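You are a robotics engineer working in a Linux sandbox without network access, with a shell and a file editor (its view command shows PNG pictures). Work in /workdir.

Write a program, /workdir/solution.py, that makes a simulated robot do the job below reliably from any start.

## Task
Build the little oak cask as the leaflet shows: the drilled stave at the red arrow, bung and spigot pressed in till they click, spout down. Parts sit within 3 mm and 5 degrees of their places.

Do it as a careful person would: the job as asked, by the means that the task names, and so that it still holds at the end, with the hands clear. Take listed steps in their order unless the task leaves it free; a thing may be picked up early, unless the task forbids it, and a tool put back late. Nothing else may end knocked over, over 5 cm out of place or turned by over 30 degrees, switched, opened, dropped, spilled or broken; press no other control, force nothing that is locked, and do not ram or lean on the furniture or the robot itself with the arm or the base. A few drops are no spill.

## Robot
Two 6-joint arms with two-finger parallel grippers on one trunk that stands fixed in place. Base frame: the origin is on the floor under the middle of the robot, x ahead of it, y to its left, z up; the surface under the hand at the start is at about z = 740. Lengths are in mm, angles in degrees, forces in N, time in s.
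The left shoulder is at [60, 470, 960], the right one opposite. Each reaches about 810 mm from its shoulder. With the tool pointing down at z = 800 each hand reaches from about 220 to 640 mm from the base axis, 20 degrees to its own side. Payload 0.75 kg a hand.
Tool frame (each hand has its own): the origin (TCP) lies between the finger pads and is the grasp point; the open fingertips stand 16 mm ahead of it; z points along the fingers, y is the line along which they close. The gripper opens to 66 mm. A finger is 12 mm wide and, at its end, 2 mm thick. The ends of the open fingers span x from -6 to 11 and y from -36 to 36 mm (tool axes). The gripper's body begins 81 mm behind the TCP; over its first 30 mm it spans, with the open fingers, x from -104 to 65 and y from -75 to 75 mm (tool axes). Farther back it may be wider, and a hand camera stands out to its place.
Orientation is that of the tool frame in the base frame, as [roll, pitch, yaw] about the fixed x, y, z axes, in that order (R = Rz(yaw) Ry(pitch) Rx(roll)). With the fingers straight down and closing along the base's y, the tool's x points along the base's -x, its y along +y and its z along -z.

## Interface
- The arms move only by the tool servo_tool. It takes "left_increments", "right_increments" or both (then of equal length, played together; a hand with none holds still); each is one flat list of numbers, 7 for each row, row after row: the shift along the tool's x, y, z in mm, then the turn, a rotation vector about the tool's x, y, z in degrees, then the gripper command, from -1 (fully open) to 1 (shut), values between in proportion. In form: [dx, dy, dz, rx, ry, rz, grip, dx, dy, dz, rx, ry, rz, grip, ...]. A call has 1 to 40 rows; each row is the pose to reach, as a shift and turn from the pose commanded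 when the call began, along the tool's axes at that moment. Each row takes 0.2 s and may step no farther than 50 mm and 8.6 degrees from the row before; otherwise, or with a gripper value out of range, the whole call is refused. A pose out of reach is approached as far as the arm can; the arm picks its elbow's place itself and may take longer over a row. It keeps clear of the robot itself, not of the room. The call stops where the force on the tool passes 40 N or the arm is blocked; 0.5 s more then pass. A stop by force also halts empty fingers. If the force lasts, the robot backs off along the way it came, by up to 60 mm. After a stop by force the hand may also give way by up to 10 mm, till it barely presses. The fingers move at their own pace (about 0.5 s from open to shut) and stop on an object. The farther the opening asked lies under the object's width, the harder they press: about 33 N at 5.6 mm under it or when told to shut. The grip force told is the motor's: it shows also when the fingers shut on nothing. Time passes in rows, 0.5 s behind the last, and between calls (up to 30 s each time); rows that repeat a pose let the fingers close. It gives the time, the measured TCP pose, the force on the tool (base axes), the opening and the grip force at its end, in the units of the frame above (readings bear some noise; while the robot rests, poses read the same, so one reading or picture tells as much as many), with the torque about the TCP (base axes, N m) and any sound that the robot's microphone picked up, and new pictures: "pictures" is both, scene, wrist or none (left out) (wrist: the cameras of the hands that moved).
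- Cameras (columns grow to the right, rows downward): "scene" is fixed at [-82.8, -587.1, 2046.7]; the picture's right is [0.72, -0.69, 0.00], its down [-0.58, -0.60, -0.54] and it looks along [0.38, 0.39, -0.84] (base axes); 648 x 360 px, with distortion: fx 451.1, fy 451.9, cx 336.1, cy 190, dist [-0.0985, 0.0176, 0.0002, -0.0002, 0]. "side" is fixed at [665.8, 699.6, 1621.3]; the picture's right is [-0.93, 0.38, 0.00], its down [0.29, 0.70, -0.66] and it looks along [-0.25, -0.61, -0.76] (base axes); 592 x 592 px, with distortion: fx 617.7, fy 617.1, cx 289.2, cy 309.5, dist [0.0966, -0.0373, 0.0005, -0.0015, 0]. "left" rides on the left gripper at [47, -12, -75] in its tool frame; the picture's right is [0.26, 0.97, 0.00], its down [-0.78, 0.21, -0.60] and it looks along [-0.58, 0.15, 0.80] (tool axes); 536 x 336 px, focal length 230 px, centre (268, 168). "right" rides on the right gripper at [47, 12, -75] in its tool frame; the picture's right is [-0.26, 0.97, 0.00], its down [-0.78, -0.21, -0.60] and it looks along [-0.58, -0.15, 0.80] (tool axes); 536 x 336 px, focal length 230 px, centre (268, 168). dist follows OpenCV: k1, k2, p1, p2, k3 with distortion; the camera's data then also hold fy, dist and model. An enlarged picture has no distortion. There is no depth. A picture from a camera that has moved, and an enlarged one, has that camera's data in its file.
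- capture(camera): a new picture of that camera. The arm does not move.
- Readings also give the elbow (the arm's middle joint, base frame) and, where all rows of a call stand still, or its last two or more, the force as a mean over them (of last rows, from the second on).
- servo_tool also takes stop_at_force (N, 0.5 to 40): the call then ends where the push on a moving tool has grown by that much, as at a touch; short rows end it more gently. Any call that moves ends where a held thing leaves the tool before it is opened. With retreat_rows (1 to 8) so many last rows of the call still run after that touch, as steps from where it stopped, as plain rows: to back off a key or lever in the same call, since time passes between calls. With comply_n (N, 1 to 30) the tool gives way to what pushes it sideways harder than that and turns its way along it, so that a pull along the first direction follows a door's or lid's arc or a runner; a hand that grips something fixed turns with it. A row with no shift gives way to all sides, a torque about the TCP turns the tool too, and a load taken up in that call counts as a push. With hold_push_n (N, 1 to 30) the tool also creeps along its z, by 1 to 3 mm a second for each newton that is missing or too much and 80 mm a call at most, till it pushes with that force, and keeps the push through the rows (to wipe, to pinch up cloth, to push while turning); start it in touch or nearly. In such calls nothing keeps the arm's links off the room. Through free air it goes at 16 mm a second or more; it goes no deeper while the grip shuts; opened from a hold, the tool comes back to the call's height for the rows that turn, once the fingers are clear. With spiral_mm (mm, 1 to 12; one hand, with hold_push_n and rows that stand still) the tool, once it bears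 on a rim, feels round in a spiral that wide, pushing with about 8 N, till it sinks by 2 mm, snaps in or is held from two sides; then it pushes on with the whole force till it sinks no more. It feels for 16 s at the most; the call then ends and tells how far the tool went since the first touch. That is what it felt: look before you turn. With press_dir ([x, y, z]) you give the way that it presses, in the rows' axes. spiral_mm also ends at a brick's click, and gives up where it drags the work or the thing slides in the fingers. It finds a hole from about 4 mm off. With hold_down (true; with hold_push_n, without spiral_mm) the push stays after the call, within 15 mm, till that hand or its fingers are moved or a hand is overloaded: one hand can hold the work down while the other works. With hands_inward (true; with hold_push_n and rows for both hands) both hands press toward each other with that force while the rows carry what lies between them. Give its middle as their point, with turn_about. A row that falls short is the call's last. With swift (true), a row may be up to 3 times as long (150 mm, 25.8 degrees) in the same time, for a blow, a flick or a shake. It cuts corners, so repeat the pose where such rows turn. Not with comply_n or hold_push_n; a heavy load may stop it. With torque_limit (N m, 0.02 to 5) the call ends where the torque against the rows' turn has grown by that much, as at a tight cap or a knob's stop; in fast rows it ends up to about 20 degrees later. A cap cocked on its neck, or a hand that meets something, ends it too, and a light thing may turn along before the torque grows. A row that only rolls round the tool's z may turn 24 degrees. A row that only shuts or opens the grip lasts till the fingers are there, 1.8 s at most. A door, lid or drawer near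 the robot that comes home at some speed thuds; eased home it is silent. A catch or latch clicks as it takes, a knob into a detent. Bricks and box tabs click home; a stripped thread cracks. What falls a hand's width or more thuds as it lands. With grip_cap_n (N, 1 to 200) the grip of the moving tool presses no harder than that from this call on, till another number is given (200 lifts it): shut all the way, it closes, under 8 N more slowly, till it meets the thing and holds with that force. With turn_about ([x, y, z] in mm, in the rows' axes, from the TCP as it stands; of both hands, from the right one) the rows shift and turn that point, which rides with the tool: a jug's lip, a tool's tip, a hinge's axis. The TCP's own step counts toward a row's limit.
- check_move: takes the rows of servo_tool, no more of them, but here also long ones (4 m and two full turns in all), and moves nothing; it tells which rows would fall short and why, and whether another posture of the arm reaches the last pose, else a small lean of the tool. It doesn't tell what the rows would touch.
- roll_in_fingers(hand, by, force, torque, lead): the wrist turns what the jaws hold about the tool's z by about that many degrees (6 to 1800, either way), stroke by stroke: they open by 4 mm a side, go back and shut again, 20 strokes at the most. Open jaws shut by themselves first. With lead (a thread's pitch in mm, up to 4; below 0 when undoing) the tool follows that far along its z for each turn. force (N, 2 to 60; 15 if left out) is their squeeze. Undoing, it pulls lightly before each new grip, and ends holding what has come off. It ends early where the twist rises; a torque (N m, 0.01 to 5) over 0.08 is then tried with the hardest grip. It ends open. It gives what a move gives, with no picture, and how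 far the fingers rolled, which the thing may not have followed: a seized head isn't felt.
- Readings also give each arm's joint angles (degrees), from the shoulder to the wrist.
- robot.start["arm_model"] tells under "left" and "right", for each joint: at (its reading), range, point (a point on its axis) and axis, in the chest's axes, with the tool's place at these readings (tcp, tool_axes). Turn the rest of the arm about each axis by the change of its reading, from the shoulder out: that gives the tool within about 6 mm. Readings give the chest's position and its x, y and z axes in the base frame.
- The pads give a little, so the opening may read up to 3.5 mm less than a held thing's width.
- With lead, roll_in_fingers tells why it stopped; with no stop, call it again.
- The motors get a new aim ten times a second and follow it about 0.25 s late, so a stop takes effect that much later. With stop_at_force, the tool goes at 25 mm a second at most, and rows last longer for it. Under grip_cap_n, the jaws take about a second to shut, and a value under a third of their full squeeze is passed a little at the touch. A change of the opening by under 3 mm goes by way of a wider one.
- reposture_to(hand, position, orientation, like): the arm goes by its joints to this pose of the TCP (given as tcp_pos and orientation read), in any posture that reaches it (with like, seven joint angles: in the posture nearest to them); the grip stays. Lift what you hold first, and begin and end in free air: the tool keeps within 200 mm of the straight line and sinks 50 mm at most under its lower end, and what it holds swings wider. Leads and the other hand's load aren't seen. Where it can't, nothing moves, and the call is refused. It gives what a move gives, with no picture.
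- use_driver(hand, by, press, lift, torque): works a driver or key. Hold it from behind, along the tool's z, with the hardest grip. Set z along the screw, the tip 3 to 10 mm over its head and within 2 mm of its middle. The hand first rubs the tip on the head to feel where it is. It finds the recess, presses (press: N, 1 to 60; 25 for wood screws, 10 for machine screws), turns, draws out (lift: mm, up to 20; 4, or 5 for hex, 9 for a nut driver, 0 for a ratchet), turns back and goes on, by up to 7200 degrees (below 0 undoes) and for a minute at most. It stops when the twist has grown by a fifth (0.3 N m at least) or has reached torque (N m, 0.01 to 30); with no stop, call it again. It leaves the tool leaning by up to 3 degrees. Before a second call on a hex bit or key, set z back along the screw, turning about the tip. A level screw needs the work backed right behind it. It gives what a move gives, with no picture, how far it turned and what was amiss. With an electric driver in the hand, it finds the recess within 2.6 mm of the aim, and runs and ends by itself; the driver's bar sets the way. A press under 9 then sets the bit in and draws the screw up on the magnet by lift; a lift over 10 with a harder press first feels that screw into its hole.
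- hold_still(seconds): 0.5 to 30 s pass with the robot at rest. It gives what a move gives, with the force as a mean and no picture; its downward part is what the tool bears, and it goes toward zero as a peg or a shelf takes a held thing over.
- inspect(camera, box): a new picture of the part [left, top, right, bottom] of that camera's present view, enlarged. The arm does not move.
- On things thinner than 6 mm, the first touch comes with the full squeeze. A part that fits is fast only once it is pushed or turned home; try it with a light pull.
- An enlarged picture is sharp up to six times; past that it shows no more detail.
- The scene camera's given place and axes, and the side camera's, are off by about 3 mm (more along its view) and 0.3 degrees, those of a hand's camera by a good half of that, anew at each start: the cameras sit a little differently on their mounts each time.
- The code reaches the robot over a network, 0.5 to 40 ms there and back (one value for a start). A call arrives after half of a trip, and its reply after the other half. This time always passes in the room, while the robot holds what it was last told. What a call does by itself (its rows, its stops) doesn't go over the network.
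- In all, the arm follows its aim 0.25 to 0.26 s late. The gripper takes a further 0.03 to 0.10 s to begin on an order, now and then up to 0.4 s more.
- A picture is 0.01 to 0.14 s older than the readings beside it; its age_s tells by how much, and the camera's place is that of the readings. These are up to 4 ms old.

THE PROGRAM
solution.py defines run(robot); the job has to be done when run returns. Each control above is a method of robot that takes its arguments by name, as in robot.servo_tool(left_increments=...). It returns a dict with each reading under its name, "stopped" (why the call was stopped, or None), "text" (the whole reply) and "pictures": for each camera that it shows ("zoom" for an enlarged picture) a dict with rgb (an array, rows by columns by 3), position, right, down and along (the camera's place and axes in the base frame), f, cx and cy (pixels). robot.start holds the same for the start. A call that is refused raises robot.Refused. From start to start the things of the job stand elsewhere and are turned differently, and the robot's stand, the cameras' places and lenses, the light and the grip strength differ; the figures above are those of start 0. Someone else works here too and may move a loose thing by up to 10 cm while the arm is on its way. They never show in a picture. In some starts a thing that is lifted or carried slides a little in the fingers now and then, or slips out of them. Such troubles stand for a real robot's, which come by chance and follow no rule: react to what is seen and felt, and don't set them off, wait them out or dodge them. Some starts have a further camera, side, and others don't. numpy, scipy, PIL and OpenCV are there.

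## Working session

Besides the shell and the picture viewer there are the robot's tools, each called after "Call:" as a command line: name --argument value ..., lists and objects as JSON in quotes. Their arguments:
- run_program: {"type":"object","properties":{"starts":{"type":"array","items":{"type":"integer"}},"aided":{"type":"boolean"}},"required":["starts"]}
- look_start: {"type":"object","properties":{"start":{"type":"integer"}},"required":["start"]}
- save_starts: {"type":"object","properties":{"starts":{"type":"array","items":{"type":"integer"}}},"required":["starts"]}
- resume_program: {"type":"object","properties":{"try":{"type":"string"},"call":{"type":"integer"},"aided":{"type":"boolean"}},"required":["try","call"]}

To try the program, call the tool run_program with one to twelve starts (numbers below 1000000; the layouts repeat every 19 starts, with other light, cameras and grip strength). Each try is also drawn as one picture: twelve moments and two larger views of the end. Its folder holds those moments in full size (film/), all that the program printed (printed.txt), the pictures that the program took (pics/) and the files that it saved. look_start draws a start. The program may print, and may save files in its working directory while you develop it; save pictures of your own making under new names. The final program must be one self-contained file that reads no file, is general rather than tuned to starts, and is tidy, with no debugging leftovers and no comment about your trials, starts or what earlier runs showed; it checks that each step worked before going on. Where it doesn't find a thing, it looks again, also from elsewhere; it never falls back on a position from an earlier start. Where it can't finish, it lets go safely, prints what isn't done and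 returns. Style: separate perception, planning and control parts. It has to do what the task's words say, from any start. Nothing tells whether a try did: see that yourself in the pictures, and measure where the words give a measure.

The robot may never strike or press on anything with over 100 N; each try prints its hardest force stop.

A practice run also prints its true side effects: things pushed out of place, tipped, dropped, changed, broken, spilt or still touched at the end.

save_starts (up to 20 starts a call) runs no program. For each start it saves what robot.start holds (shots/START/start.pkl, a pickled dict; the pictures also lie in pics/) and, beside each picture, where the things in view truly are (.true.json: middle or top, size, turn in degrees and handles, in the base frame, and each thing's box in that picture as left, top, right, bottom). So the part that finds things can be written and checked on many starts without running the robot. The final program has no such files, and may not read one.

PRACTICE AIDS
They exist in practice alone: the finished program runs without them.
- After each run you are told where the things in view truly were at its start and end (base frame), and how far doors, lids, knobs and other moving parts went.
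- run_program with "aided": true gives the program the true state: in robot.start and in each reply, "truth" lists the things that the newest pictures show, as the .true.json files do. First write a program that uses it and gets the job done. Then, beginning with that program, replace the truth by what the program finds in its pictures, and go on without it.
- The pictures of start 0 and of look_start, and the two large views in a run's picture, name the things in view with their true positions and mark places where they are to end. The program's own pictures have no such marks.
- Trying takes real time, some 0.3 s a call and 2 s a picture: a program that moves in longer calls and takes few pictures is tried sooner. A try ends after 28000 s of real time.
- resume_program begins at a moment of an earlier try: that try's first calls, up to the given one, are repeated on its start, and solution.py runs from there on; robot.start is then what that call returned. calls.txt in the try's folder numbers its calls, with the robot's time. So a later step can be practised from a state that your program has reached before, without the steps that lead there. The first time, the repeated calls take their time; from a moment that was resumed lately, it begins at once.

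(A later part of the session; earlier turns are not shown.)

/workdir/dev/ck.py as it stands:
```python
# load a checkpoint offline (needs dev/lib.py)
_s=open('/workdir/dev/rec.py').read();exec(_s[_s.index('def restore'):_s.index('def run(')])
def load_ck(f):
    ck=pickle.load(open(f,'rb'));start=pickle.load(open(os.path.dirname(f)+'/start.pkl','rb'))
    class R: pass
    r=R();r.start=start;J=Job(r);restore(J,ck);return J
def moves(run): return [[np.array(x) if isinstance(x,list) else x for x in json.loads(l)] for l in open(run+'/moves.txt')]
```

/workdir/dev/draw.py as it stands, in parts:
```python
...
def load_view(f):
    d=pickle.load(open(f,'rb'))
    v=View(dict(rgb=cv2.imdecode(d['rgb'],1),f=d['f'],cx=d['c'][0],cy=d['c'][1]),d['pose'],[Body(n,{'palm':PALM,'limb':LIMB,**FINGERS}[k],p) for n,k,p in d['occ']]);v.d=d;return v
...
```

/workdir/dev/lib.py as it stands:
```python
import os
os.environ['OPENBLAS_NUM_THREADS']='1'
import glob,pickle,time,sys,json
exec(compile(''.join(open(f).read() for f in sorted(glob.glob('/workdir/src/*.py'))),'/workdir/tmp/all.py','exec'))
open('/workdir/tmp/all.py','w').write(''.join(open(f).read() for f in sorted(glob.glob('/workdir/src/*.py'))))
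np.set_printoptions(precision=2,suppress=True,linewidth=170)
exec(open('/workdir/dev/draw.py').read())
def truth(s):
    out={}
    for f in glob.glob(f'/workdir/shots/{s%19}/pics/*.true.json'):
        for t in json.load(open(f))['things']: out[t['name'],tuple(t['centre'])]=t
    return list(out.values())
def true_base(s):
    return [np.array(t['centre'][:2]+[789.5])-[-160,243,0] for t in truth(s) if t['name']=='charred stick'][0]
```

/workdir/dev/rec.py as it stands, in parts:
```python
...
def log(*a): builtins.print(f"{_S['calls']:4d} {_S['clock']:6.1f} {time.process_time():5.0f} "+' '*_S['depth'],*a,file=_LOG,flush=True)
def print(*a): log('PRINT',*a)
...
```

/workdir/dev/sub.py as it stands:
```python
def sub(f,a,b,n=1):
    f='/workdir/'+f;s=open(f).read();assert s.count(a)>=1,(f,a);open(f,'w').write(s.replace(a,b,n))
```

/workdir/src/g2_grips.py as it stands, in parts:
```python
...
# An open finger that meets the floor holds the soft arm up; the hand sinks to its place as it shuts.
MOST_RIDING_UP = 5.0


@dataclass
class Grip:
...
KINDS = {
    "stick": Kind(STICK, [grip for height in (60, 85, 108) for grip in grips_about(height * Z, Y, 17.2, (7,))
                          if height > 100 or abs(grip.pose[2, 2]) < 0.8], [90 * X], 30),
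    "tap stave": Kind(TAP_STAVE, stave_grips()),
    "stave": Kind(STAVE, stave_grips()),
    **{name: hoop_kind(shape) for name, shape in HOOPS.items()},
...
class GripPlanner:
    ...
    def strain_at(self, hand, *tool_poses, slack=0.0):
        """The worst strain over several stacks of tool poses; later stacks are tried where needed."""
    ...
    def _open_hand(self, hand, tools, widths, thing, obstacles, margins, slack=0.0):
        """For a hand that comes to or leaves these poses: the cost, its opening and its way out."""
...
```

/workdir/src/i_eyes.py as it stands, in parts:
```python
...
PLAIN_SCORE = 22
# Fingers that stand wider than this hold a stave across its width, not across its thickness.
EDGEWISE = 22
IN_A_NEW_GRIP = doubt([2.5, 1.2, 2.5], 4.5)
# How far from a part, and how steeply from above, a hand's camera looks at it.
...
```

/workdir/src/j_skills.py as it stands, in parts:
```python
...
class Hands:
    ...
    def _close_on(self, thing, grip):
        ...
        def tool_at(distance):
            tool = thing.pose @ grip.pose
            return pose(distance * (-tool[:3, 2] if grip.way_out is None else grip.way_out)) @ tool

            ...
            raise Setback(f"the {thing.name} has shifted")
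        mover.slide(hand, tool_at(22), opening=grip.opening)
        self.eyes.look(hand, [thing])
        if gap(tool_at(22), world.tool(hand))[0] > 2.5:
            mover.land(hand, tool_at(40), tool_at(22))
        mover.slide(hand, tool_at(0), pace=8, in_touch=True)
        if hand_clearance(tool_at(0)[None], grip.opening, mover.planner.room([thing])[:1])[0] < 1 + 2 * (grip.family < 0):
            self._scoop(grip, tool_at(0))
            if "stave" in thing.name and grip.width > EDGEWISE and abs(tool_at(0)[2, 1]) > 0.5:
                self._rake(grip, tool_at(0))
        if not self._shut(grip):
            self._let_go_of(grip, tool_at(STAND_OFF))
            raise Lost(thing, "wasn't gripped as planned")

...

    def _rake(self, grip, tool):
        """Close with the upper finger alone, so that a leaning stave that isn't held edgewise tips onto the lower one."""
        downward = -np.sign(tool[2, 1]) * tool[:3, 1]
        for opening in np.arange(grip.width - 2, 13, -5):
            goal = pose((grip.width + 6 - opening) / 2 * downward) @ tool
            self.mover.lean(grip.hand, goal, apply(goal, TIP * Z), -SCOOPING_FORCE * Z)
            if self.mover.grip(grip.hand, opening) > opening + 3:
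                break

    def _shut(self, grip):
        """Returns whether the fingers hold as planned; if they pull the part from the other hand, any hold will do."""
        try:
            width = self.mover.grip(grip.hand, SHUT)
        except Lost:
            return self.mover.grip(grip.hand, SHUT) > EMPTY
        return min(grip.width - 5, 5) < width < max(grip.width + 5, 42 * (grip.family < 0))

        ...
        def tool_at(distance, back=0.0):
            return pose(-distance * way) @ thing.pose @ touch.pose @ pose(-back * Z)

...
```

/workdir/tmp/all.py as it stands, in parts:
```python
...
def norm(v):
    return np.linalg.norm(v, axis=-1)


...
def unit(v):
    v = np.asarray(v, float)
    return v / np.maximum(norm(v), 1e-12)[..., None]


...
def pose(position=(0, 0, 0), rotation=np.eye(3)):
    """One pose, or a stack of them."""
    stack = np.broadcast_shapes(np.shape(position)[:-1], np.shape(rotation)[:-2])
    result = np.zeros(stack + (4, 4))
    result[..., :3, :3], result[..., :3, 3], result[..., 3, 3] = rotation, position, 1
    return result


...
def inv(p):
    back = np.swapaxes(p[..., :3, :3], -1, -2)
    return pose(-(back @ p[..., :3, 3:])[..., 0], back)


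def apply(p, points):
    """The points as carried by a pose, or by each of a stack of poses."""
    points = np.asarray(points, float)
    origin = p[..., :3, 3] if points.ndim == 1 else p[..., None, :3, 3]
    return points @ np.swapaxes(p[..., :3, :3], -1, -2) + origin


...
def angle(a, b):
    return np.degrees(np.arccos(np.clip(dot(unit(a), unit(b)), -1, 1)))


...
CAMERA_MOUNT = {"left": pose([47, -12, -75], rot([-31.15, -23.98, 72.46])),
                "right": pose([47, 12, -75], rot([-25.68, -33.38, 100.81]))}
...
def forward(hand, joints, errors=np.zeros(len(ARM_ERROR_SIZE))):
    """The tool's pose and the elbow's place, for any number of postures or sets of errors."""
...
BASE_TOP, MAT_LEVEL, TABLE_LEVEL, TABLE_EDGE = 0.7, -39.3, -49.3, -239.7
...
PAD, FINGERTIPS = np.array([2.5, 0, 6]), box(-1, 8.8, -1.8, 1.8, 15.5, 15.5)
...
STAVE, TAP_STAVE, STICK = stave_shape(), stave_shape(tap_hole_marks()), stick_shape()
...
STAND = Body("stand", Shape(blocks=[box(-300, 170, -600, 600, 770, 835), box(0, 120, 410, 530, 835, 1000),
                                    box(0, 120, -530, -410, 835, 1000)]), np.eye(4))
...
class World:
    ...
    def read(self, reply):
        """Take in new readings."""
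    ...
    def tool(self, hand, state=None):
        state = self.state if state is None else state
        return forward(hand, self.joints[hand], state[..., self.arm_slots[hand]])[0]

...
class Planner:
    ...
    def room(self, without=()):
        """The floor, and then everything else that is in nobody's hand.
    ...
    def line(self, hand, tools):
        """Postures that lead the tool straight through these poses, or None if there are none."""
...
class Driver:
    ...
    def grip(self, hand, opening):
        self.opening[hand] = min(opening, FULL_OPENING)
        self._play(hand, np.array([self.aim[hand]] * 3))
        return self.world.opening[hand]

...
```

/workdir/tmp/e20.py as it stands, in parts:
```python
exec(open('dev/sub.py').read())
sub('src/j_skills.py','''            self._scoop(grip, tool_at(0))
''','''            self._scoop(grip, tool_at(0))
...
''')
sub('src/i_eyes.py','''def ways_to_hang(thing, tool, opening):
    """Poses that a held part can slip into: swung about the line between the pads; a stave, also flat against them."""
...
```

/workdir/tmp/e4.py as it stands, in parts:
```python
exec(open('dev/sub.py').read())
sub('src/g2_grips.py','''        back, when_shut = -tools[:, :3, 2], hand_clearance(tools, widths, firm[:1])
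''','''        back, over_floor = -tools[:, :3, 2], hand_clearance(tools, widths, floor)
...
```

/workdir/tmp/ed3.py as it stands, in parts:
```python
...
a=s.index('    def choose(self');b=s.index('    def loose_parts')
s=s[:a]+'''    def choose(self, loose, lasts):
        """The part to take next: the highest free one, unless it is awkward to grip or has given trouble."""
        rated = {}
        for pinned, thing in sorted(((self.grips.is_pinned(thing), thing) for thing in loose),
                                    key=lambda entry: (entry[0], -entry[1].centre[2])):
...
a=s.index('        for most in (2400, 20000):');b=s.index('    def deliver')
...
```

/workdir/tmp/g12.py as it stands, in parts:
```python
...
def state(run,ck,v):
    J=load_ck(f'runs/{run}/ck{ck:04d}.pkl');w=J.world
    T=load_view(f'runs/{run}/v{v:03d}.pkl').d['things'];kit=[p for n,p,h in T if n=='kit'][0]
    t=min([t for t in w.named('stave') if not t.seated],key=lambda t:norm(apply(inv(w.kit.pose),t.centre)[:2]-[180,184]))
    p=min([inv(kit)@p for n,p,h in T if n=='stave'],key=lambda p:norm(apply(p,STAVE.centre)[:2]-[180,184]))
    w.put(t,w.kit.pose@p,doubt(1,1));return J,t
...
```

```bash
cd /workdir && ls runs/030_start50 | head -40; cat dev/rec.py | sed -n 1,23p; sed -n 42,100p dev/rec.py; cat dev/takes.py
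```

```text
calls.txt
film
film.png
log.txt
moves.txt
paths.txt
pics
printed.txt
solution.py
v001.pkl
v002.pkl
v003.pkl
v004.pkl
v005.pkl
v006.pkl
v007.pkl
v008.pkl
v009.pkl
v010.pkl
v011.pkl
v012.pkl
v013.pkl
v014.pkl
v015.pkl
v016.pkl
v017.pkl
v018.pkl
v019.pkl
v020.pkl
v021.pkl
v022.pkl
v023.pkl
v024.pkl
v025.pkl
v026.pkl
v027.pkl
v028.pkl
v029.pkl
v030.pkl
v031.pkl


# ---- development only: logging, recording and checkpoints
import os,pickle,time,glob,json,traceback,resource,builtins
CFG=json.load(open('/workdir/dev/cfg.json'))
np.set_printoptions(precision=2,suppress=True,linewidth=200)
_S=dict(n=0,calls=0,clock=0,depth=0);_LOG=open('log.txt','a');_MOV=open('moves.txt','a')
def log(*a): builtins.print(f"{_S['calls']:4d} {_S['clock']:6.1f} {time.process_time():5.0f} "+' '*_S['depth'],*a,file=_LOG,flush=True)
def print(*a): log('PRINT',*a)
_SEEN=Counter();_RT=Counter();_RN=Counter()
class Proxy:
    def __init__(s,r,start): s.r,s.start,s.Refused=r,start,r.Refused
    def __getattr__(s,k):
        def f(**kw):
            _S['calls']+=1;t0=time.time();o=getattr(s.r,k)(**kw);_RT[k]+=time.time()-t0;_RN[k]+=1;_S['clock']=o.get('clock',_S['clock'])
            if o.get('stopped'):log('STOPPED',k,o['stopped'])
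            if 1:
                for l in o['text'].split('\n'):
                    if l.strip() and (k not in('capture','inspect') or 'heard' in l) and not l.startswith(('clock','left_','right_','chest')):
                        key=''.join(c for c in l if c.isalpha())[:60];_SEEN[key]+=1
                        if _SEEN[key]<3 or any(x in l for x in('sound','heard','click','thud')):log('TEXT',l[:260])
            return o
        return f
_ii=Insertion.__init__
def _init(self,*a):log('insertion',*map(_short,a[1:]),_short(_J.hands.grip_on(a[1])));_ii(self,*a)
Insertion.__init__=_init
_pic=Driver.picture
def _picture(self,camera,around=None):
    _flush();v=_pic(self,camera,around);_S['n']+=1;_S['view']=(self.world,camera,v,_S['n'],[]);return v
Driver.picture=_picture
def _flush():
    if _S.get('view'):
        w,name,v,n,notes=_S.pop('view')
        log(f'v{n} {name} f{v.focal:.0f}',*notes)
        if CFG.get('save',1):
            d=dict(name=name,rgb=cv2.imencode('.jpg',v.rgb,[1,96])[1],f=v.focal,c=v.middle+.5,pose=_S.pop('vpose',v.pose),occ=[(b.name,'palm' if b.shape is PALM else 'limb' if b.shape is LIMB else [k for k in FINGERS if FINGERS[k] is b.shape][0],b.pose) for b in v.occluders],things=_S.pop('things',None) or [(t.name,t.pose,t.holder) for t in w.things],tag='')
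            pickle.dump(d,open(f'v{n:03d}.pkl','wb'))
_loc=locate
def locate(*a,**k):
    _S['fit']=_loc(*a,**k);return _S['fit']
_meas=World._measure
def _measure(self,name,view,body,*a):
    before=inv(self.camera(name))@body.pose;r=_meas(self,name,view,body,*a);f=_S['fit']
    if _S.get('view'):
        d=body.shape.twist(before,inv(self.camera(name))@body.pose) if r else np.zeros(6)
        _S['view'][4].append(f"| {body.name[:5]} {'' if r else 'NO '}{f.score:.0f}/{f.share:.2f}/{f.lead:.0f}"+(f" d{norm(d[:3]):.1f},{norm(d[3:]):.1f}" if r else ''))
        _S['things']=[(t.name,t.pose,t.holder) for t in self.things]
    return r
World._measure=_measure
def _report(tag,thing,seat):
    _flush();rel=inv(seat.at(0))@thing.pose
    log(tag,np.array(seat.miss(thing.pose)),'tip',apply(rel,seat.tip)-seat.tip,'rot',rotvec(rel)[:2],'sd',round(_J.world.doubt_between(thing,seat.tip,seat.host),2))
_wa=Eyes.watch
def _watch(self,thing,seat,*a):
    _report('pre',thing,seat);r=_wa(self,thing,seat,*a);_report('miss' if r else 'miss UNSEEN',thing,seat);return r
Eyes.watch=_watch
_fis=Eyes._fit_in_seat
def _fit(self,seat,views):
    _flush();f=_fis(self,seat,views);log('miss fit',seat.name,len(views),'views',f'{f.score:.0f}/{f.share:.2f}/{f.in_sight:.0f}',np.array(seat.miss(self.world.kit.pose@f.pose)),'home' if seat.is_home(self.world.kit.pose@f.pose) else 'NOT HOME');return f
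Eyes._fit_in_seat=_fit
_stm=Hands.slide_to_middle
def _slide_to_middle(self,hand,seat):
    _stm(self,hand,seat);_flush();log('lid at',self.world.on_kit(seat.thing.pose)[:3,3])
Hands.slide_to_middle=_slide_to_middle
_le=Driver.lean
def _lean(self,hand,tool,point,force):
    r=_le(self,hand,tool,point,force);log('lean',hand,force.round(1),'F',self.reply[hand+'_force'],'off',(self.world.tool(hand)-tool)[:3,3],'ok' if r else 'CUT');return r
Driver.lean=_lean
_pl=Driver._play
def _play(self,hand,aims,*o):
    _flush();r=_pl(self,hand,aims,*o);R=self.reply
    builtins.print(json.dumps([_S['calls'],hand,self.aim_is_known[hand],*[np.round(x,3).tolist() for x in (self.aim[hand],self.world.joints[hand],R[hand+'_force'],R[hand+'_wrist_torque'],R[hand+'_gripper_width'])]]),file=_MOV,flush=True);return r
Driver._play=_play
_fo=Driver.follow
def _follow(self,hand,path,*a,**k):
    q0=self.world.joints[hand];r=_fo(self,hand,path,*a,**k);path=np.atleast_2d(path)
    builtins.print(json.dumps([_S['calls'],hand,np.round(q0,3).tolist(),np.round(path,3).tolist(),np.round(self.world.joints[hand],3).tolist(),np.round(self.world.joints[OTHER[hand]],3).tolist()]),file=_PAT,flush=True)
    if not r or np.abs(self.world.joints[hand]-path[-1]).max()>3:log('SHORT',hand,self.world.joints[hand]-path[-1],self.reply['text'].replace('\n',' ; ')[:420])
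    return r
Driver.follow=_follow;_PAT=open('paths.txt','a')
def cheat(eyes):
    w=eyes.world
import sys,re
for run in sys.argv[1:]:
    L=open(run+'/log.txt').read().split('\n')
    for i,l in enumerate(L):
        m=re.search(r' take (\S*stave)@(\[.*?\]) G\((\w+),w(\d+),o(\d+),c([\d.]+),f(-?\d+),p(\[.*?\]),y(\[.*?\]),z(\[.*?\])',l)
        if not m:continue
        W=[];out='ok';n=0
        for x in L[i+1:]:
            g=re.search(r'grip \w+ 0.0 -> ([\d.]+) F (.*)',x)
            if g and n==0:W.append(g[1]+'/'+g[2].strip('[]').split(',')[2].strip())
            if 'PRINT' in x:out=x.split('Setback: ')[1]+f' @{n}';break
            if '== CK' in x:n+=1
            if n==2 or ' insertion' in x and n==1 and 0:break
        f=lambda s:[float(v) for v in s.strip('[]').split()]
        y,z,p=f(m[9]),f(m[10]),f(m[8])
        if int(m[4])>30 or out!='ok' or float(m[6])>1:print(run[-2:],l.split()[0],[round(v) for v in f(m[2])],'w'+m[4],'c'+m[6],'f'+m[7],'p',[round(v) for v in p],'y',y,'z',z,*W,out[:45])
```

```bash
cd /workdir && cat > tmp/rk.py <<'EOF'
exec(open('dev/lib.py').read());exec(open('dev/ck.py').read())
import re,sys
from PIL import Image,ImageDraw
im=Image.new('RGB',(1400,900),'white');D=ImageDraw.Draw(im)
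for n,run in enumerate(sys.argv[1:]):
    L=open(f'runs/{run}/log.txt').read().split('\n')
    i=[k for k,l in enumerate(L) if '_scoop' in l and 'w36' in l][0];c0=int(L[i].split()[0])
    j=[k for k in range(i) if re.search(r' v\d+ left',L[k])][-1];vn=int(re.search(r' v(\d+)',L[j])[1]);cv=int(L[j].split()[0])
    print(run,L[j])
    v=load_view(f'runs/{run}/v{vn:03d}.pkl');T=v.d['things'];kit=[p for a,p,h in T if a=='kit'][0]
    st=min([p for a,p,h in T if a=='stave'],key=lambda p:norm(apply(inv(kit)@p,STAVE.centre)[:2]-[180,184]))
    palm=[p for a,k,p in v.d['occ'] if k=='palm'];tool=min(palm,key=lambda p:norm(p[:3,3]-st[:3,3]))
    M=[m for m in moves('runs/'+run) if m[1]=='left'];m0=[m for m in M if m[0]<=cv][-1]
    f0=forward('left',m0[4])[0]
    ax=st[:3,2];u=unit(np.cross(ax,Z));u*=np.sign(u@st[:3,0]);w=np.cross(u,ax);w*=np.sign(w[2]);o=apply(st,67*Z)
    ox,oy=250+700*(n%2),300+450*(n//2)
    P=lambda p:[(ox+7*(q-o)@u,oy-7*(q-o)@w) for q in p]
    def poly(p,c):
        q=np.array(P(p));q=q[ConvexHull(q).vertices];D.polygon([tuple(a) for a in q],outline=c)
    poly(apply(st,STAVE.solids[2].corners),'brown');poly(apply(st,STAVE.solids[1].corners),'orange')
    tz=apply(kit,[179,184,TABLE_LEVEL]);y=oy-7*(tz-o)[2];D.line([(ox-200,y),(ox+400,y)],'black');D.text((ox-200,y+5),run,'black')
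    print(' axis',ax,'x',st[:3,0],'low',apply(inv(kit)@st,STAVE.corners)[:,2].min())
    for k,m in enumerate([m for m in M if c0<=m[0]<=c0+13]):
        f=forward('left',m[4])[0];t=tool@inv(f0)@f;t[:3,3]=tool[:3,3]+f[:3,3]-f0[:3,3]
        c=(int(255*k/13),0,255-int(255*k/13))
        out=[]
        for s in (1,-1):
            q=apply(t,[[4,s*m[7]/2,15.5],[4,s*m[7]/2,-5]]);D.line(P(q),c);out.append(apply(inv(st),q[0])[:2].round(1))
        print(' ',m[0],m[7],*out,m[5])
im.save('tmp/m.png')
EOF
timeout 100 python -u tmp/rk.py 030_start12 030_start50 029_start12 029_start50
```

```text
030_start12   96  192.5    24   v45 left f230 | kit 8/0.82/6 d0.7,0.2 | stave 45/0.59/45 d0.5,0.5
 axis [ 0.61  0.79 -0.01] x [-0.67  0.53  0.52] low -53.3623168144066
  97 55.1 [143.6 329.4] [104.8 348.8] [-10.3   4.5   8. ]
  98 54.0 [143. 329.] [105.  348.1] [ 2.6  0.5 11.5]
  99 48.2 [141.3 328. ] [107.3 344.7] [-3.3  1.   9.4]
  100 43.6 [139.8 326.8] [108.9 341.8] [-4.3  2.2 11.4]
  101 38.7 [137.5 326.5] [110.1 339.9] [-0.7  0.8  8.3]
  102 38.5 [136.4 326.8] [109.3 340.4] [ 4.5 -2.2  8. ]
  103 34.3 [135.1 325.7] [111.  337.8] [2.2 0.1 8. ]
  104 33.8 [134.9 325.5] [111.2 337.6] [ 7.8 -1.6  7.8]
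  105 30.3 [134.5 326.1] [113.3 336.9] [ 2.9 -1.1  8.9]
  106 30.8 [134.7 325.8] [113.2 336.7] [ 4.7 -3.   8. ]
  107 26.7 [134.8 329.6] [116.2 339.2] [ 5.8 -2.6  9.4]
  108 26.4 [135.3 329.8] [116.9 339.2] [ 7.7 -2.8  8.2]
  109 24.1 [135.8 331. ] [119.1 339.6] [ 0.  -0.2 12.9]
  110 22.9 [136.5 331.9] [120.6 340. ] [-4.   1.  14.1]
030_start50   68  141.9    19   v31 left f230 | kit NO 8/0.85/1 | stave 31/0.51/32 d0.5,0.1
 axis [ 0.61  0.79 -0.01] x [-0.68  0.53  0.51] low -51.395499599145694
  70 49.6 [126.3 344.3] [ 92.2 362.2] [-10.5   4.2   8.3]
  71 48.5 [125.8 343.5] [ 92.2 361.4] [-0.2  1.   9.5]
  72 43.5 [123.9 342.4] [ 93.7 358.3] [1.8 1.8 8.5]
  73 37.8 [121.9 341.2] [ 95.5 354.9] [-2.8  1.7  8.4]
  74 37.8 [121.8 340.9] [ 95.7 354.7] [2.2 1.5 9. ]
  75 32.8 [120.  340.1] [ 97.4 351.9] [2.3 1.3 7.9]
  76 32.8 [120.1 339.8] [ 97.5 351.6] [3.7 0.3 9. ]
  77 31.1 [119.5 340.2] [ 98.1 351.4] [-0.4  1.   9.4]
  78 31.1 [119.3 340.2] [ 97.9 351.4] [5.2 0.5 9.8]
  79 30.2 [119.3 340.6] [ 98.8 351.6] [ 3.   1.4 10.7]
  80 29.9 [119.3 340.8] [ 99.  351.7] [ 2.   1.3 10. ]
  82 65.9 [281.9 460.8] [346.3 447.5] [-9.7  5.4 -2.5]
029_start12   67  134.6    13   v31 left f230 | kit NO 9/0.87/1 | stave 33/0.56/33 d0.5,0.5
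 axis [ 0.61  0.8  -0.  ] x [-0.68  0.52  0.51] low -51.874648698950466
  69 54.8 [142.8 339.9] [104.3 359.2] [-14.    5.3   9.4]
  70 55.0 [142.4 339.8] [103.7 359.4] [-1.5  2.8 10.2]
  71 48.0 [138.7 339.6] [104.7 356.3] [-7.9  1.7  8.8]
  72 43.3 [136.4 338.9] [105.8 353.9] [-6.4  2.5  8.3]
  73 38.8 [134.5 338.1] [107.  351.3] [0.9 1.2 7.4]
  74 13.2 [124.9 344.7] [115.6 349.4] [0.4 0.3 6.9]
  75 13.1 [138.3 363.3] [128.9 367.8] [11.4 -2.6 -4.9]
  77 13.1 [469.2 453.1] [473.9 443.8] [ 5.1 -3.9  0.4]
029_start50   67  153.4    19   v31 left f230 | kit 8/0.89/2 d0.6,0.1 | stave 28/0.53/30 d1.0,0.3
 axis [ 0.61  0.79 -0.02] x [-0.68  0.54  0.5 ] low -52.710018454624375
  68 49.6 [117.7 351.8] [ 83.  369.7] [-8.2  3.3 10.4]
  69 48.9 [116.7 351.7] [ 82.8 369.6] [5.6 0.1 8.2]
  70 43.0 [115.  350.4] [ 84.9 365.9] [-1.   2.4  8.3]
  71 38.0 [112.8 349.2] [ 86.2 362.8] [-0.7  2.2  7.7]
  72 9.5 [102.9 354.7] [ 96.2 358.1] [-1.3  1.6  7. ]
  74 65.8 [292.1 522.7] [352.8 521.5] [-0.2  1.   1.4]
  76 65.8 [281.6 506.4] [343.1 507. ] [-7.8  4.6 -1.4]
  78 65.8 [349.3 409.9] [409.6 394.8] [ 7.4 -0.6  0. ]
  80 65.8 [222.7 483.6] [171.3 524.4] [-7.1  4.7  0.8]
```

View /workdir/tmp/m.png

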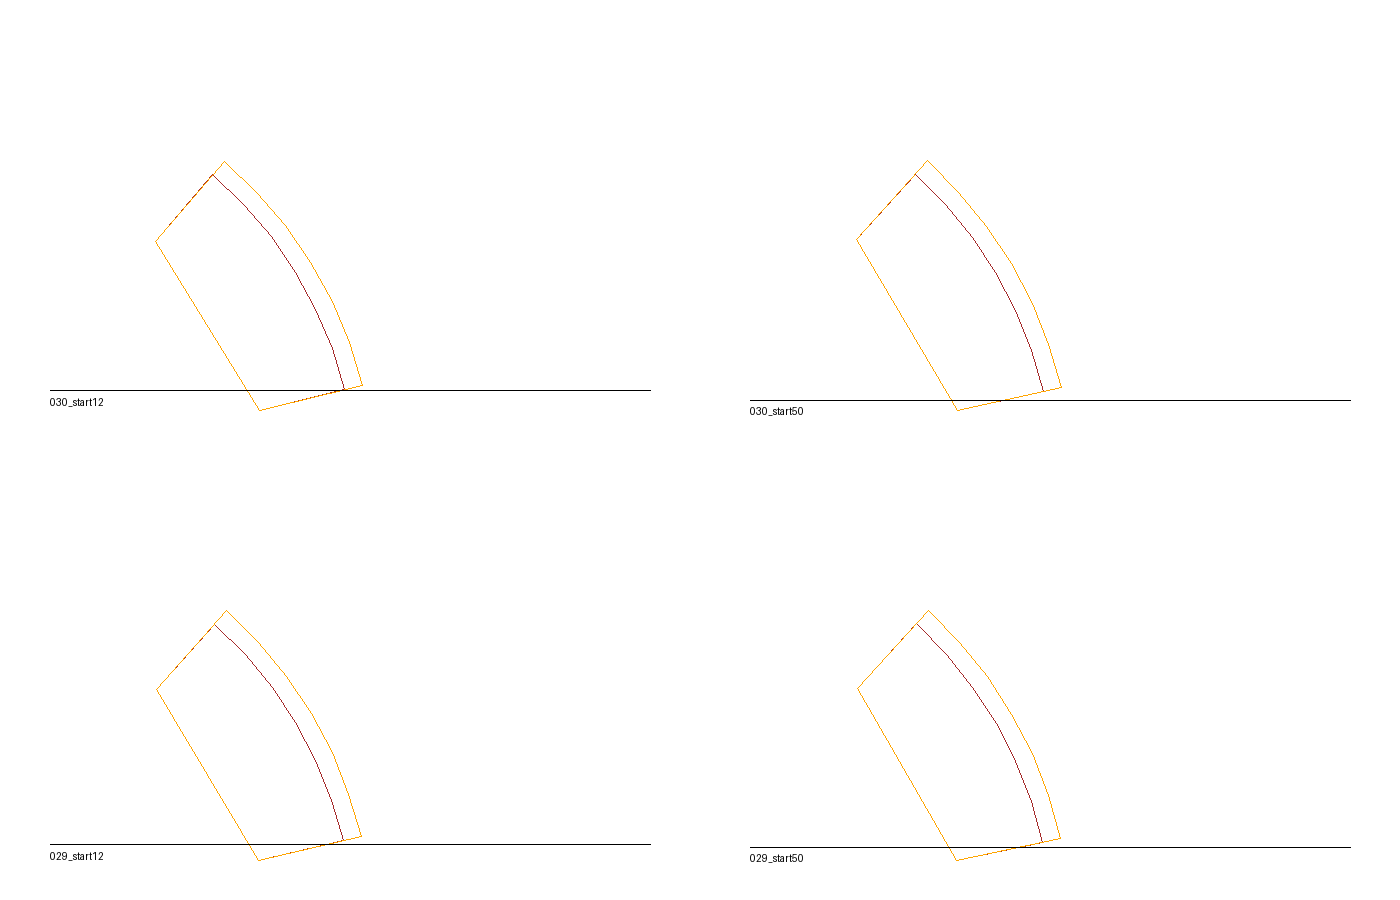

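```bash
cd /workdir && python - <<'EOF'
s=open('tmp/rk.py').read()
s=s.replace("palm=[p for a,k,p in v.d['occ'] if k=='palm'];tool=min(palm,key=lambda p:norm(p[:3,3]-st[:3,3]))",
"F=sorted([p for a,k,p in v.d['occ'] if k in(1,-1)],key=lambda p:norm(p[:3,3]-st[:3,3]));tool=(F[0]+F[1])/2;print(norm((tool-v.pose@inv(CAMERA_MOUNT['left']))[:3,3]))")
open('tmp/rk.py','w').write(s)
EOF
timeout 100 python -u tmp/rk.py 030_start12 030_start50 029_start12 029_start50
```

```text
030_start12   96  192.5    24   v45 left f230 | kit 8/0.82/6 d0.7,0.2 | stave 45/0.59/45 d0.5,0.5
1.633645963138664
 axis [ 0.61  0.79 -0.01] x [-0.67  0.53  0.52] low -53.3623168144066
  97 55.1 [  6.1 -18.4] [-11.6  33.7] [-10.3   4.5   8. ]
  98 54.0 [  5.7 -18.4] [-11.6  32.6] [ 2.6  0.5 11.5]
  99 48.2 [  5.2 -17.9] [-10.6  27.6] [-3.3  1.   9.4]
  100 43.6 [  4.6 -17.8] [-9.9 23.3] [-4.3  2.2 11.4]
  101 38.7 [  3.2 -16.5] [-9.5 20. ] [-0.7  0.8  8.3]
  102 38.5 [  2.1 -16. ] [-10.3  20.4] [ 4.5 -2.2  8. ]
  103 34.3 [  1.6 -15.9] [-9.5 16.5] [2.2 0.1 8. ]
  104 33.8 [  1.5 -15.8] [-9.2 16.2] [ 7.8 -1.6  7.8]
  105 30.3 [  1.8 -14.2] [-7.8 14.5] [ 2.9 -1.1  8.9]
  106 30.8 [  1.9 -14.7] [-7.9 14.5] [ 4.7 -3.   8. ]
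  107 26.7 [ 2.8 -9.6] [-5.6 15.8] [ 5.8 -2.6  9.4]
  108 26.4 [ 3.3 -9.4] [-4.9 15.7] [ 7.7 -2.8  8.2]
  109 24.1 [ 4.3 -7.5] [-3.1 15.4] [ 0.  -0.2 12.9]
  110 22.9 [ 5.2 -6.3] [-2.  15.5] [-4.   1.  14.1]
030_start50   68  141.9    19   v31 left f230 | kit NO 8/0.85/1 | stave 31/0.51/32 d0.5,0.1
1.8194830939056659
 axis [ 0.61  0.79 -0.01] x [-0.68  0.53  0.51] low -51.395499599145694
  70 49.6 [  1.9 -13.8] [-7.4 34.6] [-10.5   4.2   8.3]
  71 48.5 [  1.5 -14.1] [-7.6 33.1] [-0.2  1.   9.5]
  72 43.5 [  0.9 -13.8] [-7.4 28.5] [1.8 1.8 8.5]
  73 37.8 [  0.3 -13.3] [-7.1 23.4] [-2.8  1.7  8.4]
  74 37.8 [  0.2 -13.5] [-6.8 23.3] [2.2 1.5 9. ]
  75 32.8 [ -0.3 -12.9] [-6.5 19. ] [2.3 1.3 7.9]
  76 32.8 [ -0.2 -13.2] [-6.4 18.8] [3.7 0.3 9. ]
  77 31.1 [ -0.3 -12.3] [-6.2 18. ] [-0.4  1.   9.4]
  78 31.1 [ -0.5 -12.3] [-6.4 18. ] [5.2 0.5 9.8]
  79 30.2 [ -0.3 -11.5] [-5.6 18. ] [ 3.   1.4 10.7]
  80 29.9 [ -0.2 -11.2] [-5.5 18. ] [ 2.   1.3 10. ]
  82 65.9 [182.  105.4] [226.1  70. ] [-9.7  5.4 -2.5]
029_start12   67  134.6    13   v31 left f230 | kit NO 9/0.87/1 | stave 33/0.56/33 d0.5,0.5
1.5146527989678742
 axis [ 0.61  0.8  -0.  ] x [-0.68  0.52  0.51] low -51.874648698950466
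  69 54.8 [  7.8 -17.5] [-7.7 34.9] [-14.    5.3   9.4]
  70 55.0 [  7.4 -17.5] [-8.2 35.1] [-1.5  2.8 10.2]
  71 48.0 [  5.1 -15.9] [-8.8 30. ] [-7.9  1.7  8.8]
  72 43.3 [  3.9 -15.1] [-8.8 26.2] [-6.4  2.5  8.3]
  73 38.8 [  2.9 -14.8] [-8.6 22.3] [0.9 1.2 7.4]
  74 13.2 [-1.3 -0.1] [-5.1 12.5] [0.4 0.3 6.9]
  75 13.1 [12.  18.4] [ 8.1 30.8] [11.4 -2.6 -4.9]
  77 13.1 [345.7  97.1] [346.9  96.3] [ 5.1 -3.9  0.4]
029_start50   67  153.4    19   v31 left f230 | kit 8/0.89/2 d0.6,0.1 | stave 28/0.53/30 d1.0,0.3
1.6654573072131116
 axis [ 0.61  0.79 -0.02] x [-0.68  0.54  0.5 ] low -52.710018454624375
  68 49.6 [  3.1 -14.8] [-6.5 33.5] [-8.2  3.3 10.4]
  69 48.9 [  2.3 -14.5] [-6.8 33.1] [5.6 0.1 8.2]
  70 43.0 [  2.1 -14.2] [-6.2 27.7] [-1.   2.4  8.3]
  71 38.0 [  1.2 -13.9] [-6.3 23. ] [-0.7  2.2  7.7]
  72 9.5 [-1.5  0.3] [-3.4  9.6] [-1.3  1.6  7. ]
  74 65.8 [205.6 175.7] [246.3 124.3] [-0.2  1.   1.4]
  76 65.8 [194.  159.1] [237.  109.7] [-7.8  4.6 -1.4]
  78 65.8 [260.6  65.1] [294.3  11.6] [ 7.4 -0.6  0. ]
  80 65.8 [104.4 130.3] [ 85.5 169.3] [-7.1  4.7  0.8]
```

View /workdir/tmp/m.png

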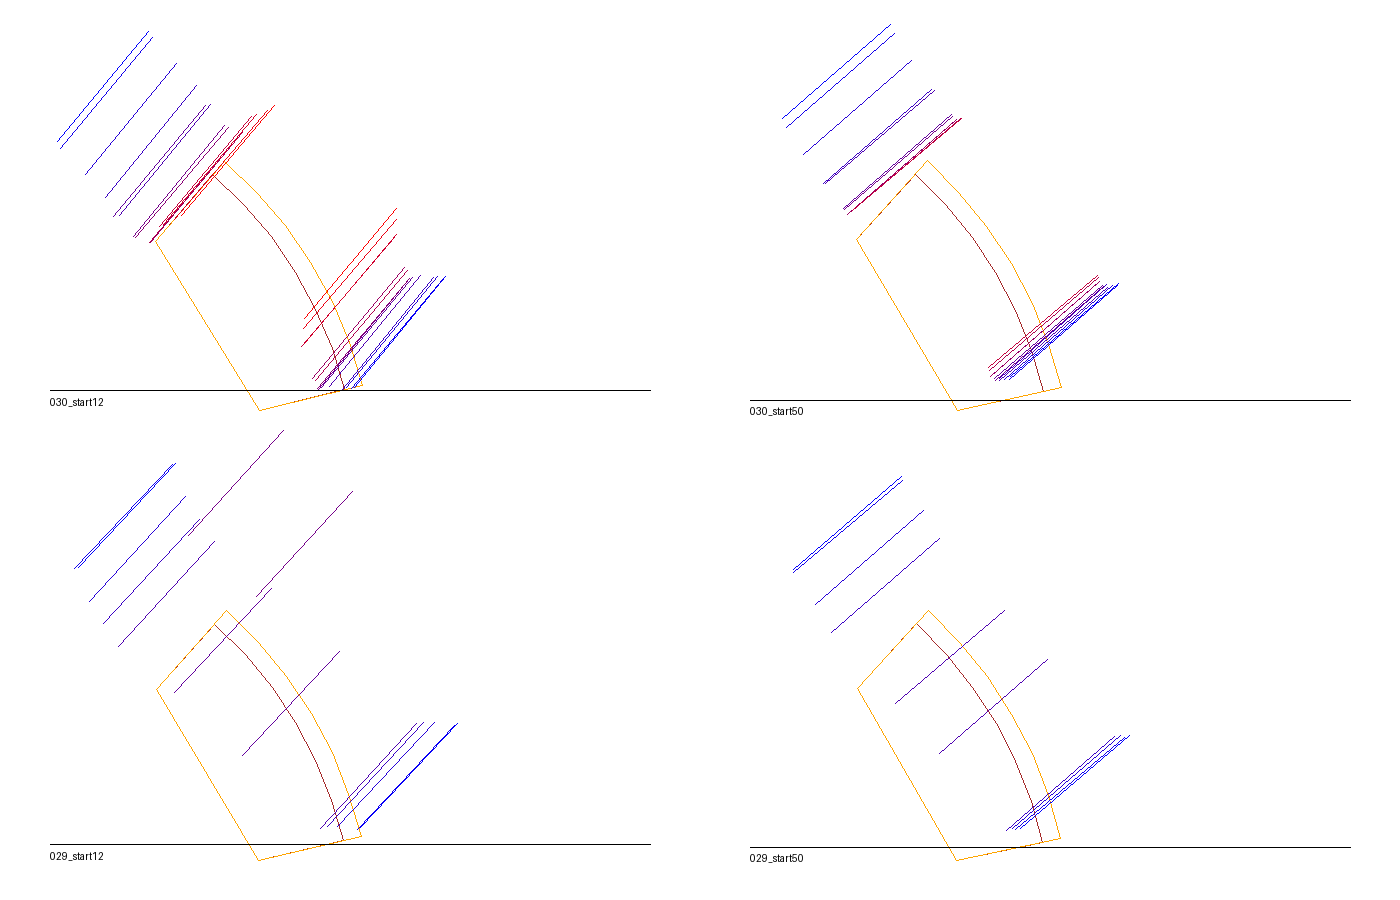

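```bash
cd /workdir && cat > tmp/e21.py <<'EOF'
exec(open('dev/sub.py').read())
sub('src/j_skills.py','''            if "stave" in thing.name and grip.width > EDGEWISE and abs(tool_at(0)[2, 1]) > 0.5:
                self._rake(grip, tool_at(0))
''','')
s=open('src/j_skills.py').read();a=s.index('    def _rake');b=s.index('    def _shut');open('src/j_skills.py','w').write(s[:a]+s[b:])
sub('src/i_eyes.py','''# Fingers that stand wider than this hold a stave across its width, not across its thickness.
EDGEWISE = 22
''','')
sub('src/g2_grips.py','''MOST_RIDING_UP = 5.0
''','''MOST_RIDING_UP = 5.0
# Fingers that stand wider than this hold a stave across its width, not across its thickness.
EDGEWISE = 22
''')
EOF
python tmp/e21.py; cat > tmp/g13.py <<'EOF'
__name__='x';exec(open('tmp/g12.py').read())
J,t=state('028_start69',619,311);w=J.world;G=J.grips
poses,widths,spans,costs,fam=KINDS['stave'].first_grips
tools=t.pose@poses;live=np.flatnonzero(tools[:,2,2]<.3)
st=G.strain_at('left',tools[live],pose(30*Z)@tools[live]);live,st=live[np.isfinite(st)],st[np.isfinite(st)];print(len(poses),len(live))
c,o,_=G._open_hand('left',tools[live],spans[live],t,J.planner.room([t])+[STAND],(18,12,7))
ok=np.isfinite(c);live,st,c,o=[a[ok] for a in (live,st,c,o)]
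for k in np.argsort(costs[live]+st+c)[:45]:
    i=live[k];s=np.sign(tools[i][2,1]);up=apply(poses[i],[4,s*widths[i]/2,15.5]);lo=apply(poses[i],[4,-s*widths[i]/2,15.5])
    print(f'T{costs[i]+st[k]+c[k]:.1f} c{costs[i]:.1f} st{st[k]:.1f} oh{c[k]:.1f} f{fam[i]} w{widths[i]:.0f} o{o[k]:.0f} up{up[0]:.1f} lo{lo[0]:.1f} p{apply(poses[i],PAD).round()} y{poses[i][:3,1]} slant{angle(tools[i][:3,2],-Z):.0f} yz{tools[i][2,1]:.2f}')
EOF
timeout 200 python -u tmp/g13.py
```

```text
85596 4018
T2.1 c0.8 st0.4 oh0.9 f-1 w34 o47 up-8.6 lo-2.5 p[ 4.  2. 78.] y[ 0.18 -0.98 -0.01] slant49 yz-0.75
T2.1 c1.3 st0.2 oh0.6 f-1 w36 o55 up-8.4 lo0.1 p[ 5.  4. 41.] y[-0.24  0.97 -0.06] slant45 yz0.71
T2.1 c1.7 st0.2 oh0.2 f-1 w36 o55 up-11.8 lo0.2 p[ 3.  3. 57.] y[ 0.33 -0.94  0.03] slant40 yz-0.63
T2.3 c1.6 st0.6 oh0.1 f-1 w36 o55 up-7.4 lo1.8 p[ 6.  4. 54.] y[-0.26  0.96  0.07] slant47 yz0.69
T2.4 c1.2 st0.8 oh0.3 f-1 w36 o55 up-8.3 lo0.3 p[ 5.  4. 36.] y[-0.24  0.97  0.04] slant49 yz0.70
T2.4 c1.4 st1.0 oh0.0 f-1 w36 o57 up-6.8 lo0.4 p[ 5.  4. 61.] y[ 0.2  -0.97  0.15] slant47 yz-0.73
T2.4 c1.0 st1.1 oh0.2 f-1 w36 o54 up-5.8 lo1.6 p[ 7.  3. 64.] y[-0.2   0.98  0.01] slant50 yz0.73
T2.4 c1.8 st0.6 oh0.0 f-1 w36 o55 up-9.0 lo1.7 p[ 5.  3. 67.] y[ 0.3  -0.95 -0.05] slant43 yz-0.66
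T2.4 c2.1 st0.3 oh0.0 f-1 w36 o55 up-10.8 lo1.1 p[ 4.  4. 63.] y[ 0.33 -0.94 -0.04] slant39 yz-0.63
T2.4 c1.9 st0.2 oh0.3 f-1 w36 o55 up-12.3 lo-2.1 p[ 2.  5. 57.] y[-0.28  0.96  0.03] slant42 yz0.67
T2.5 c1.1 st0.5 oh0.9 f-1 w36 o49 up-10.0 lo-4.3 p[ 2.  5. 63.] y[ 0.16 -0.99 -0.03] slant51 yz-0.76
T2.5 c0.8 st0.3 oh1.4 f-1 w36 o48 up-8.9 lo-2.2 p[ 4.  2. 57.] y[ 0.19 -0.98  0.02] slant48 yz-0.74
T2.6 c1.9 st0.3 oh0.5 f-1 w36 o50 up-3.7 lo2.6 p[ 9.  1. 61.] y[ 0.17 -0.98  0.11] slant48 yz-0.75
T2.7 c1.3 st0.3 oh1.1 f-1 w36 o51 up-9.9 lo0.1 p[ 4.  1. 60.] y[ 0.28 -0.95 -0.13] slant43 yz-0.67
T2.7 c2.3 st0.4 oh0.0 f-1 w36 o55 up-11.7 lo1.9 p[ 4.  2. 37.] y[ 0.38 -0.92  0.03] slant37 yz-0.59
T2.7 c1.7 st0.4 oh0.7 f-1 w38 o53 up-8.1 lo2.3 p[ 6.  2. 14.] y[-0.28  0.95 -0.17] slant42 yz0.67
T2.8 c1.7 st0.4 oh0.7 f-1 w36 o56 up-6.7 lo1.4 p[ 7.  3. 56.] y[ 0.22 -0.97 -0.12] slant45 yz-0.71
T2.8 c2.5 st0.2 oh0.1 f-1 w36 o58 up-8.6 lo1.6 p[ 6.  4. 70.] y[-0.28  0.94 -0.17] slant42 yz0.66
T2.9 c2.0 st0.8 oh0.0 f-1 w36 o54 up-12.5 lo0.1 p[ 2.  3. 34.] y[ 0.35 -0.94 -0.  ] slant40 yz-0.62
T2.9 c1.5 st0.9 oh0.6 f-1 w34 o47 up-13.0 lo-2.0 p[  1.   3. 115.] y[-0.32  0.95  0.02] slant40 yz0.64
T3.0 c2.0 st0.3 oh0.8 f-1 w36 o50 up-7.7 lo2.1 p[ 6.  1. 50.] y[ 0.27 -0.96 -0.1 ] slant44 yz-0.68
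T3.1 c2.1 st0.1 oh0.9 f-1 w36 o54 up-12.2 lo1.0 p[ 3.  3. 18.] y[ 0.36 -0.93 -0.01] slant38 yz-0.61
T3.1 c2.7 st0.2 oh0.2 f-1 w36 o57 up-11.0 lo1.8 p[ 4.  4. 35.] y[-0.35  0.93 -0.12] slant38 yz0.61
T3.2 c2.9 st0.2 oh0.1 f-1 w36 o59 up-8.0 lo2.6 p[ 6.  2. 29.] y[ 0.29 -0.93  0.21] slant41 yz-0.65
T3.2 c1.7 st0.5 oh1.0 f-1 w34 o49 up-9.8 lo-1.3 p[  4.   2. 105.] y[-0.25  0.96  0.14] slant44 yz0.69
T3.2 c0.8 st0.9 oh1.5 f-1 w34 o42 up-9.4 lo-2.3 p[  3.   1. 119.] y[-0.21  0.98 -0.05] slant47 yz0.73
T3.3 c1.1 st0.8 oh1.3 f-1 w36 o49 up-4.6 lo2.7 p[ 8.  1. 22.] y[-0.2   0.98 -0.04] slant50 yz0.73
T3.3 c0.9 st1.1 oh1.3 f-1 w36 o49 up-7.4 lo0.0 p[ 6.  2. 39.] y[-0.21  0.98 -0.03] slant50 yz0.73
T3.3 c2.9 st0.1 oh0.3 f-1 w38 o56 up-9.5 lo4.6 p[6. 2. 8.] y[ 0.37 -0.93  0.03] slant37 yz-0.60
T3.3 c2.1 st0.4 oh0.8 f-1 w34 o49 up-10.7 lo0.1 p[  4.   2. 108.] y[ 0.31 -0.94 -0.11] slant40 yz-0.64
T3.4 c2.6 st0.2 oh0.5 f-1 w36 o61 up-8.4 lo2.4 p[ 6.  3. 48.] y[ 0.3  -0.91 -0.29] slant38 yz-0.62
T3.4 c1.4 st1.2 oh0.8 f-1 w34 o48 up-13.2 lo-3.4 p[  1.   3. 110.] y[-0.28  0.96  0.08] slant42 yz0.67
T3.4 c1.0 st1.0 oh1.4 f-1 w36 o48 up-8.6 lo-1.1 p[ 4.  3. 51.] y[-0.21  0.98  0.01] slant50 yz0.73
T3.4 c2.6 st0.3 oh0.6 f-1 w36 o61 up-11.1 lo-0.1 p[ 3.  4. 64.] y[ 0.31 -0.91 -0.27] slant38 yz-0.62
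T3.4 c2.3 st0.2 oh0.9 f-1 w36 o60 up-9.7 lo1.7 p[ 5.  3. 40.] y[ 0.32 -0.92 -0.25] slant39 yz-0.62
T3.4 c2.2 st0.4 oh0.8 f-1 w36 o54 up-1.7 lo2.5 p[ 9.  2. 73.] y[ 0.12 -0.96  0.26] slant50 yz-0.76
T3.4 c1.7 st0.9 oh0.8 f-1 w34 o47 up-8.3 lo-0.4 p[  5.   1. 106.] y[ 0.23 -0.97 -0.03] slant46 yz-0.71
T3.5 c2.2 st0.2 oh1.1 f-1 w36 o56 up-11.6 lo1.0 p[ 4.  4. 41.] y[ 0.35 -0.93  0.11] slant40 yz-0.61
T3.5 c2.6 st0.9 oh0.0 f-1 w36 o54 up-10.3 lo2.9 p[ 5.  1. 32.] y[ 0.37 -0.93  0.01] slant39 yz-0.60
T3.5 c1.3 st1.0 oh1.3 f-1 w33 o45 up-13.8 lo-6.2 p[ -1.   4. 130.] y[-0.23  0.97 -0.  ] slant46 yz0.71
T3.5 c2.0 st0.3 oh1.2 f-1 w36 o53 up-9.2 lo2.6 p[ 4.  2. 62.] y[-0.33  0.92  0.21] slant39 yz0.62
T3.5 c3.0 st0.4 oh0.1 f-1 w36 o54 up-4.1 lo3.8 p[ 9.  2. 59.] y[-0.22  0.98  0.02] slant48 yz0.72
T3.6 c2.3 st0.2 oh1.1 f-1 w36 o56 up-5.7 lo0.2 p[ 6.  4. 40.] y[ 0.16 -0.93  0.32] slant48 yz-0.71
T3.6 c3.4 st0.3 oh0.0 f-1 w36 o56 up-9.8 lo2.6 p[ 5.  2. 57.] y[-0.35  0.93 -0.12] slant38 yz0.62
T3.7 c3.2 st0.5 oh0.0 f-1 w36 o54 up-6.1 lo3.8 p[ 7.  2. 48.] y[ 0.27 -0.96  0.  ] slant44 yz-0.68
```

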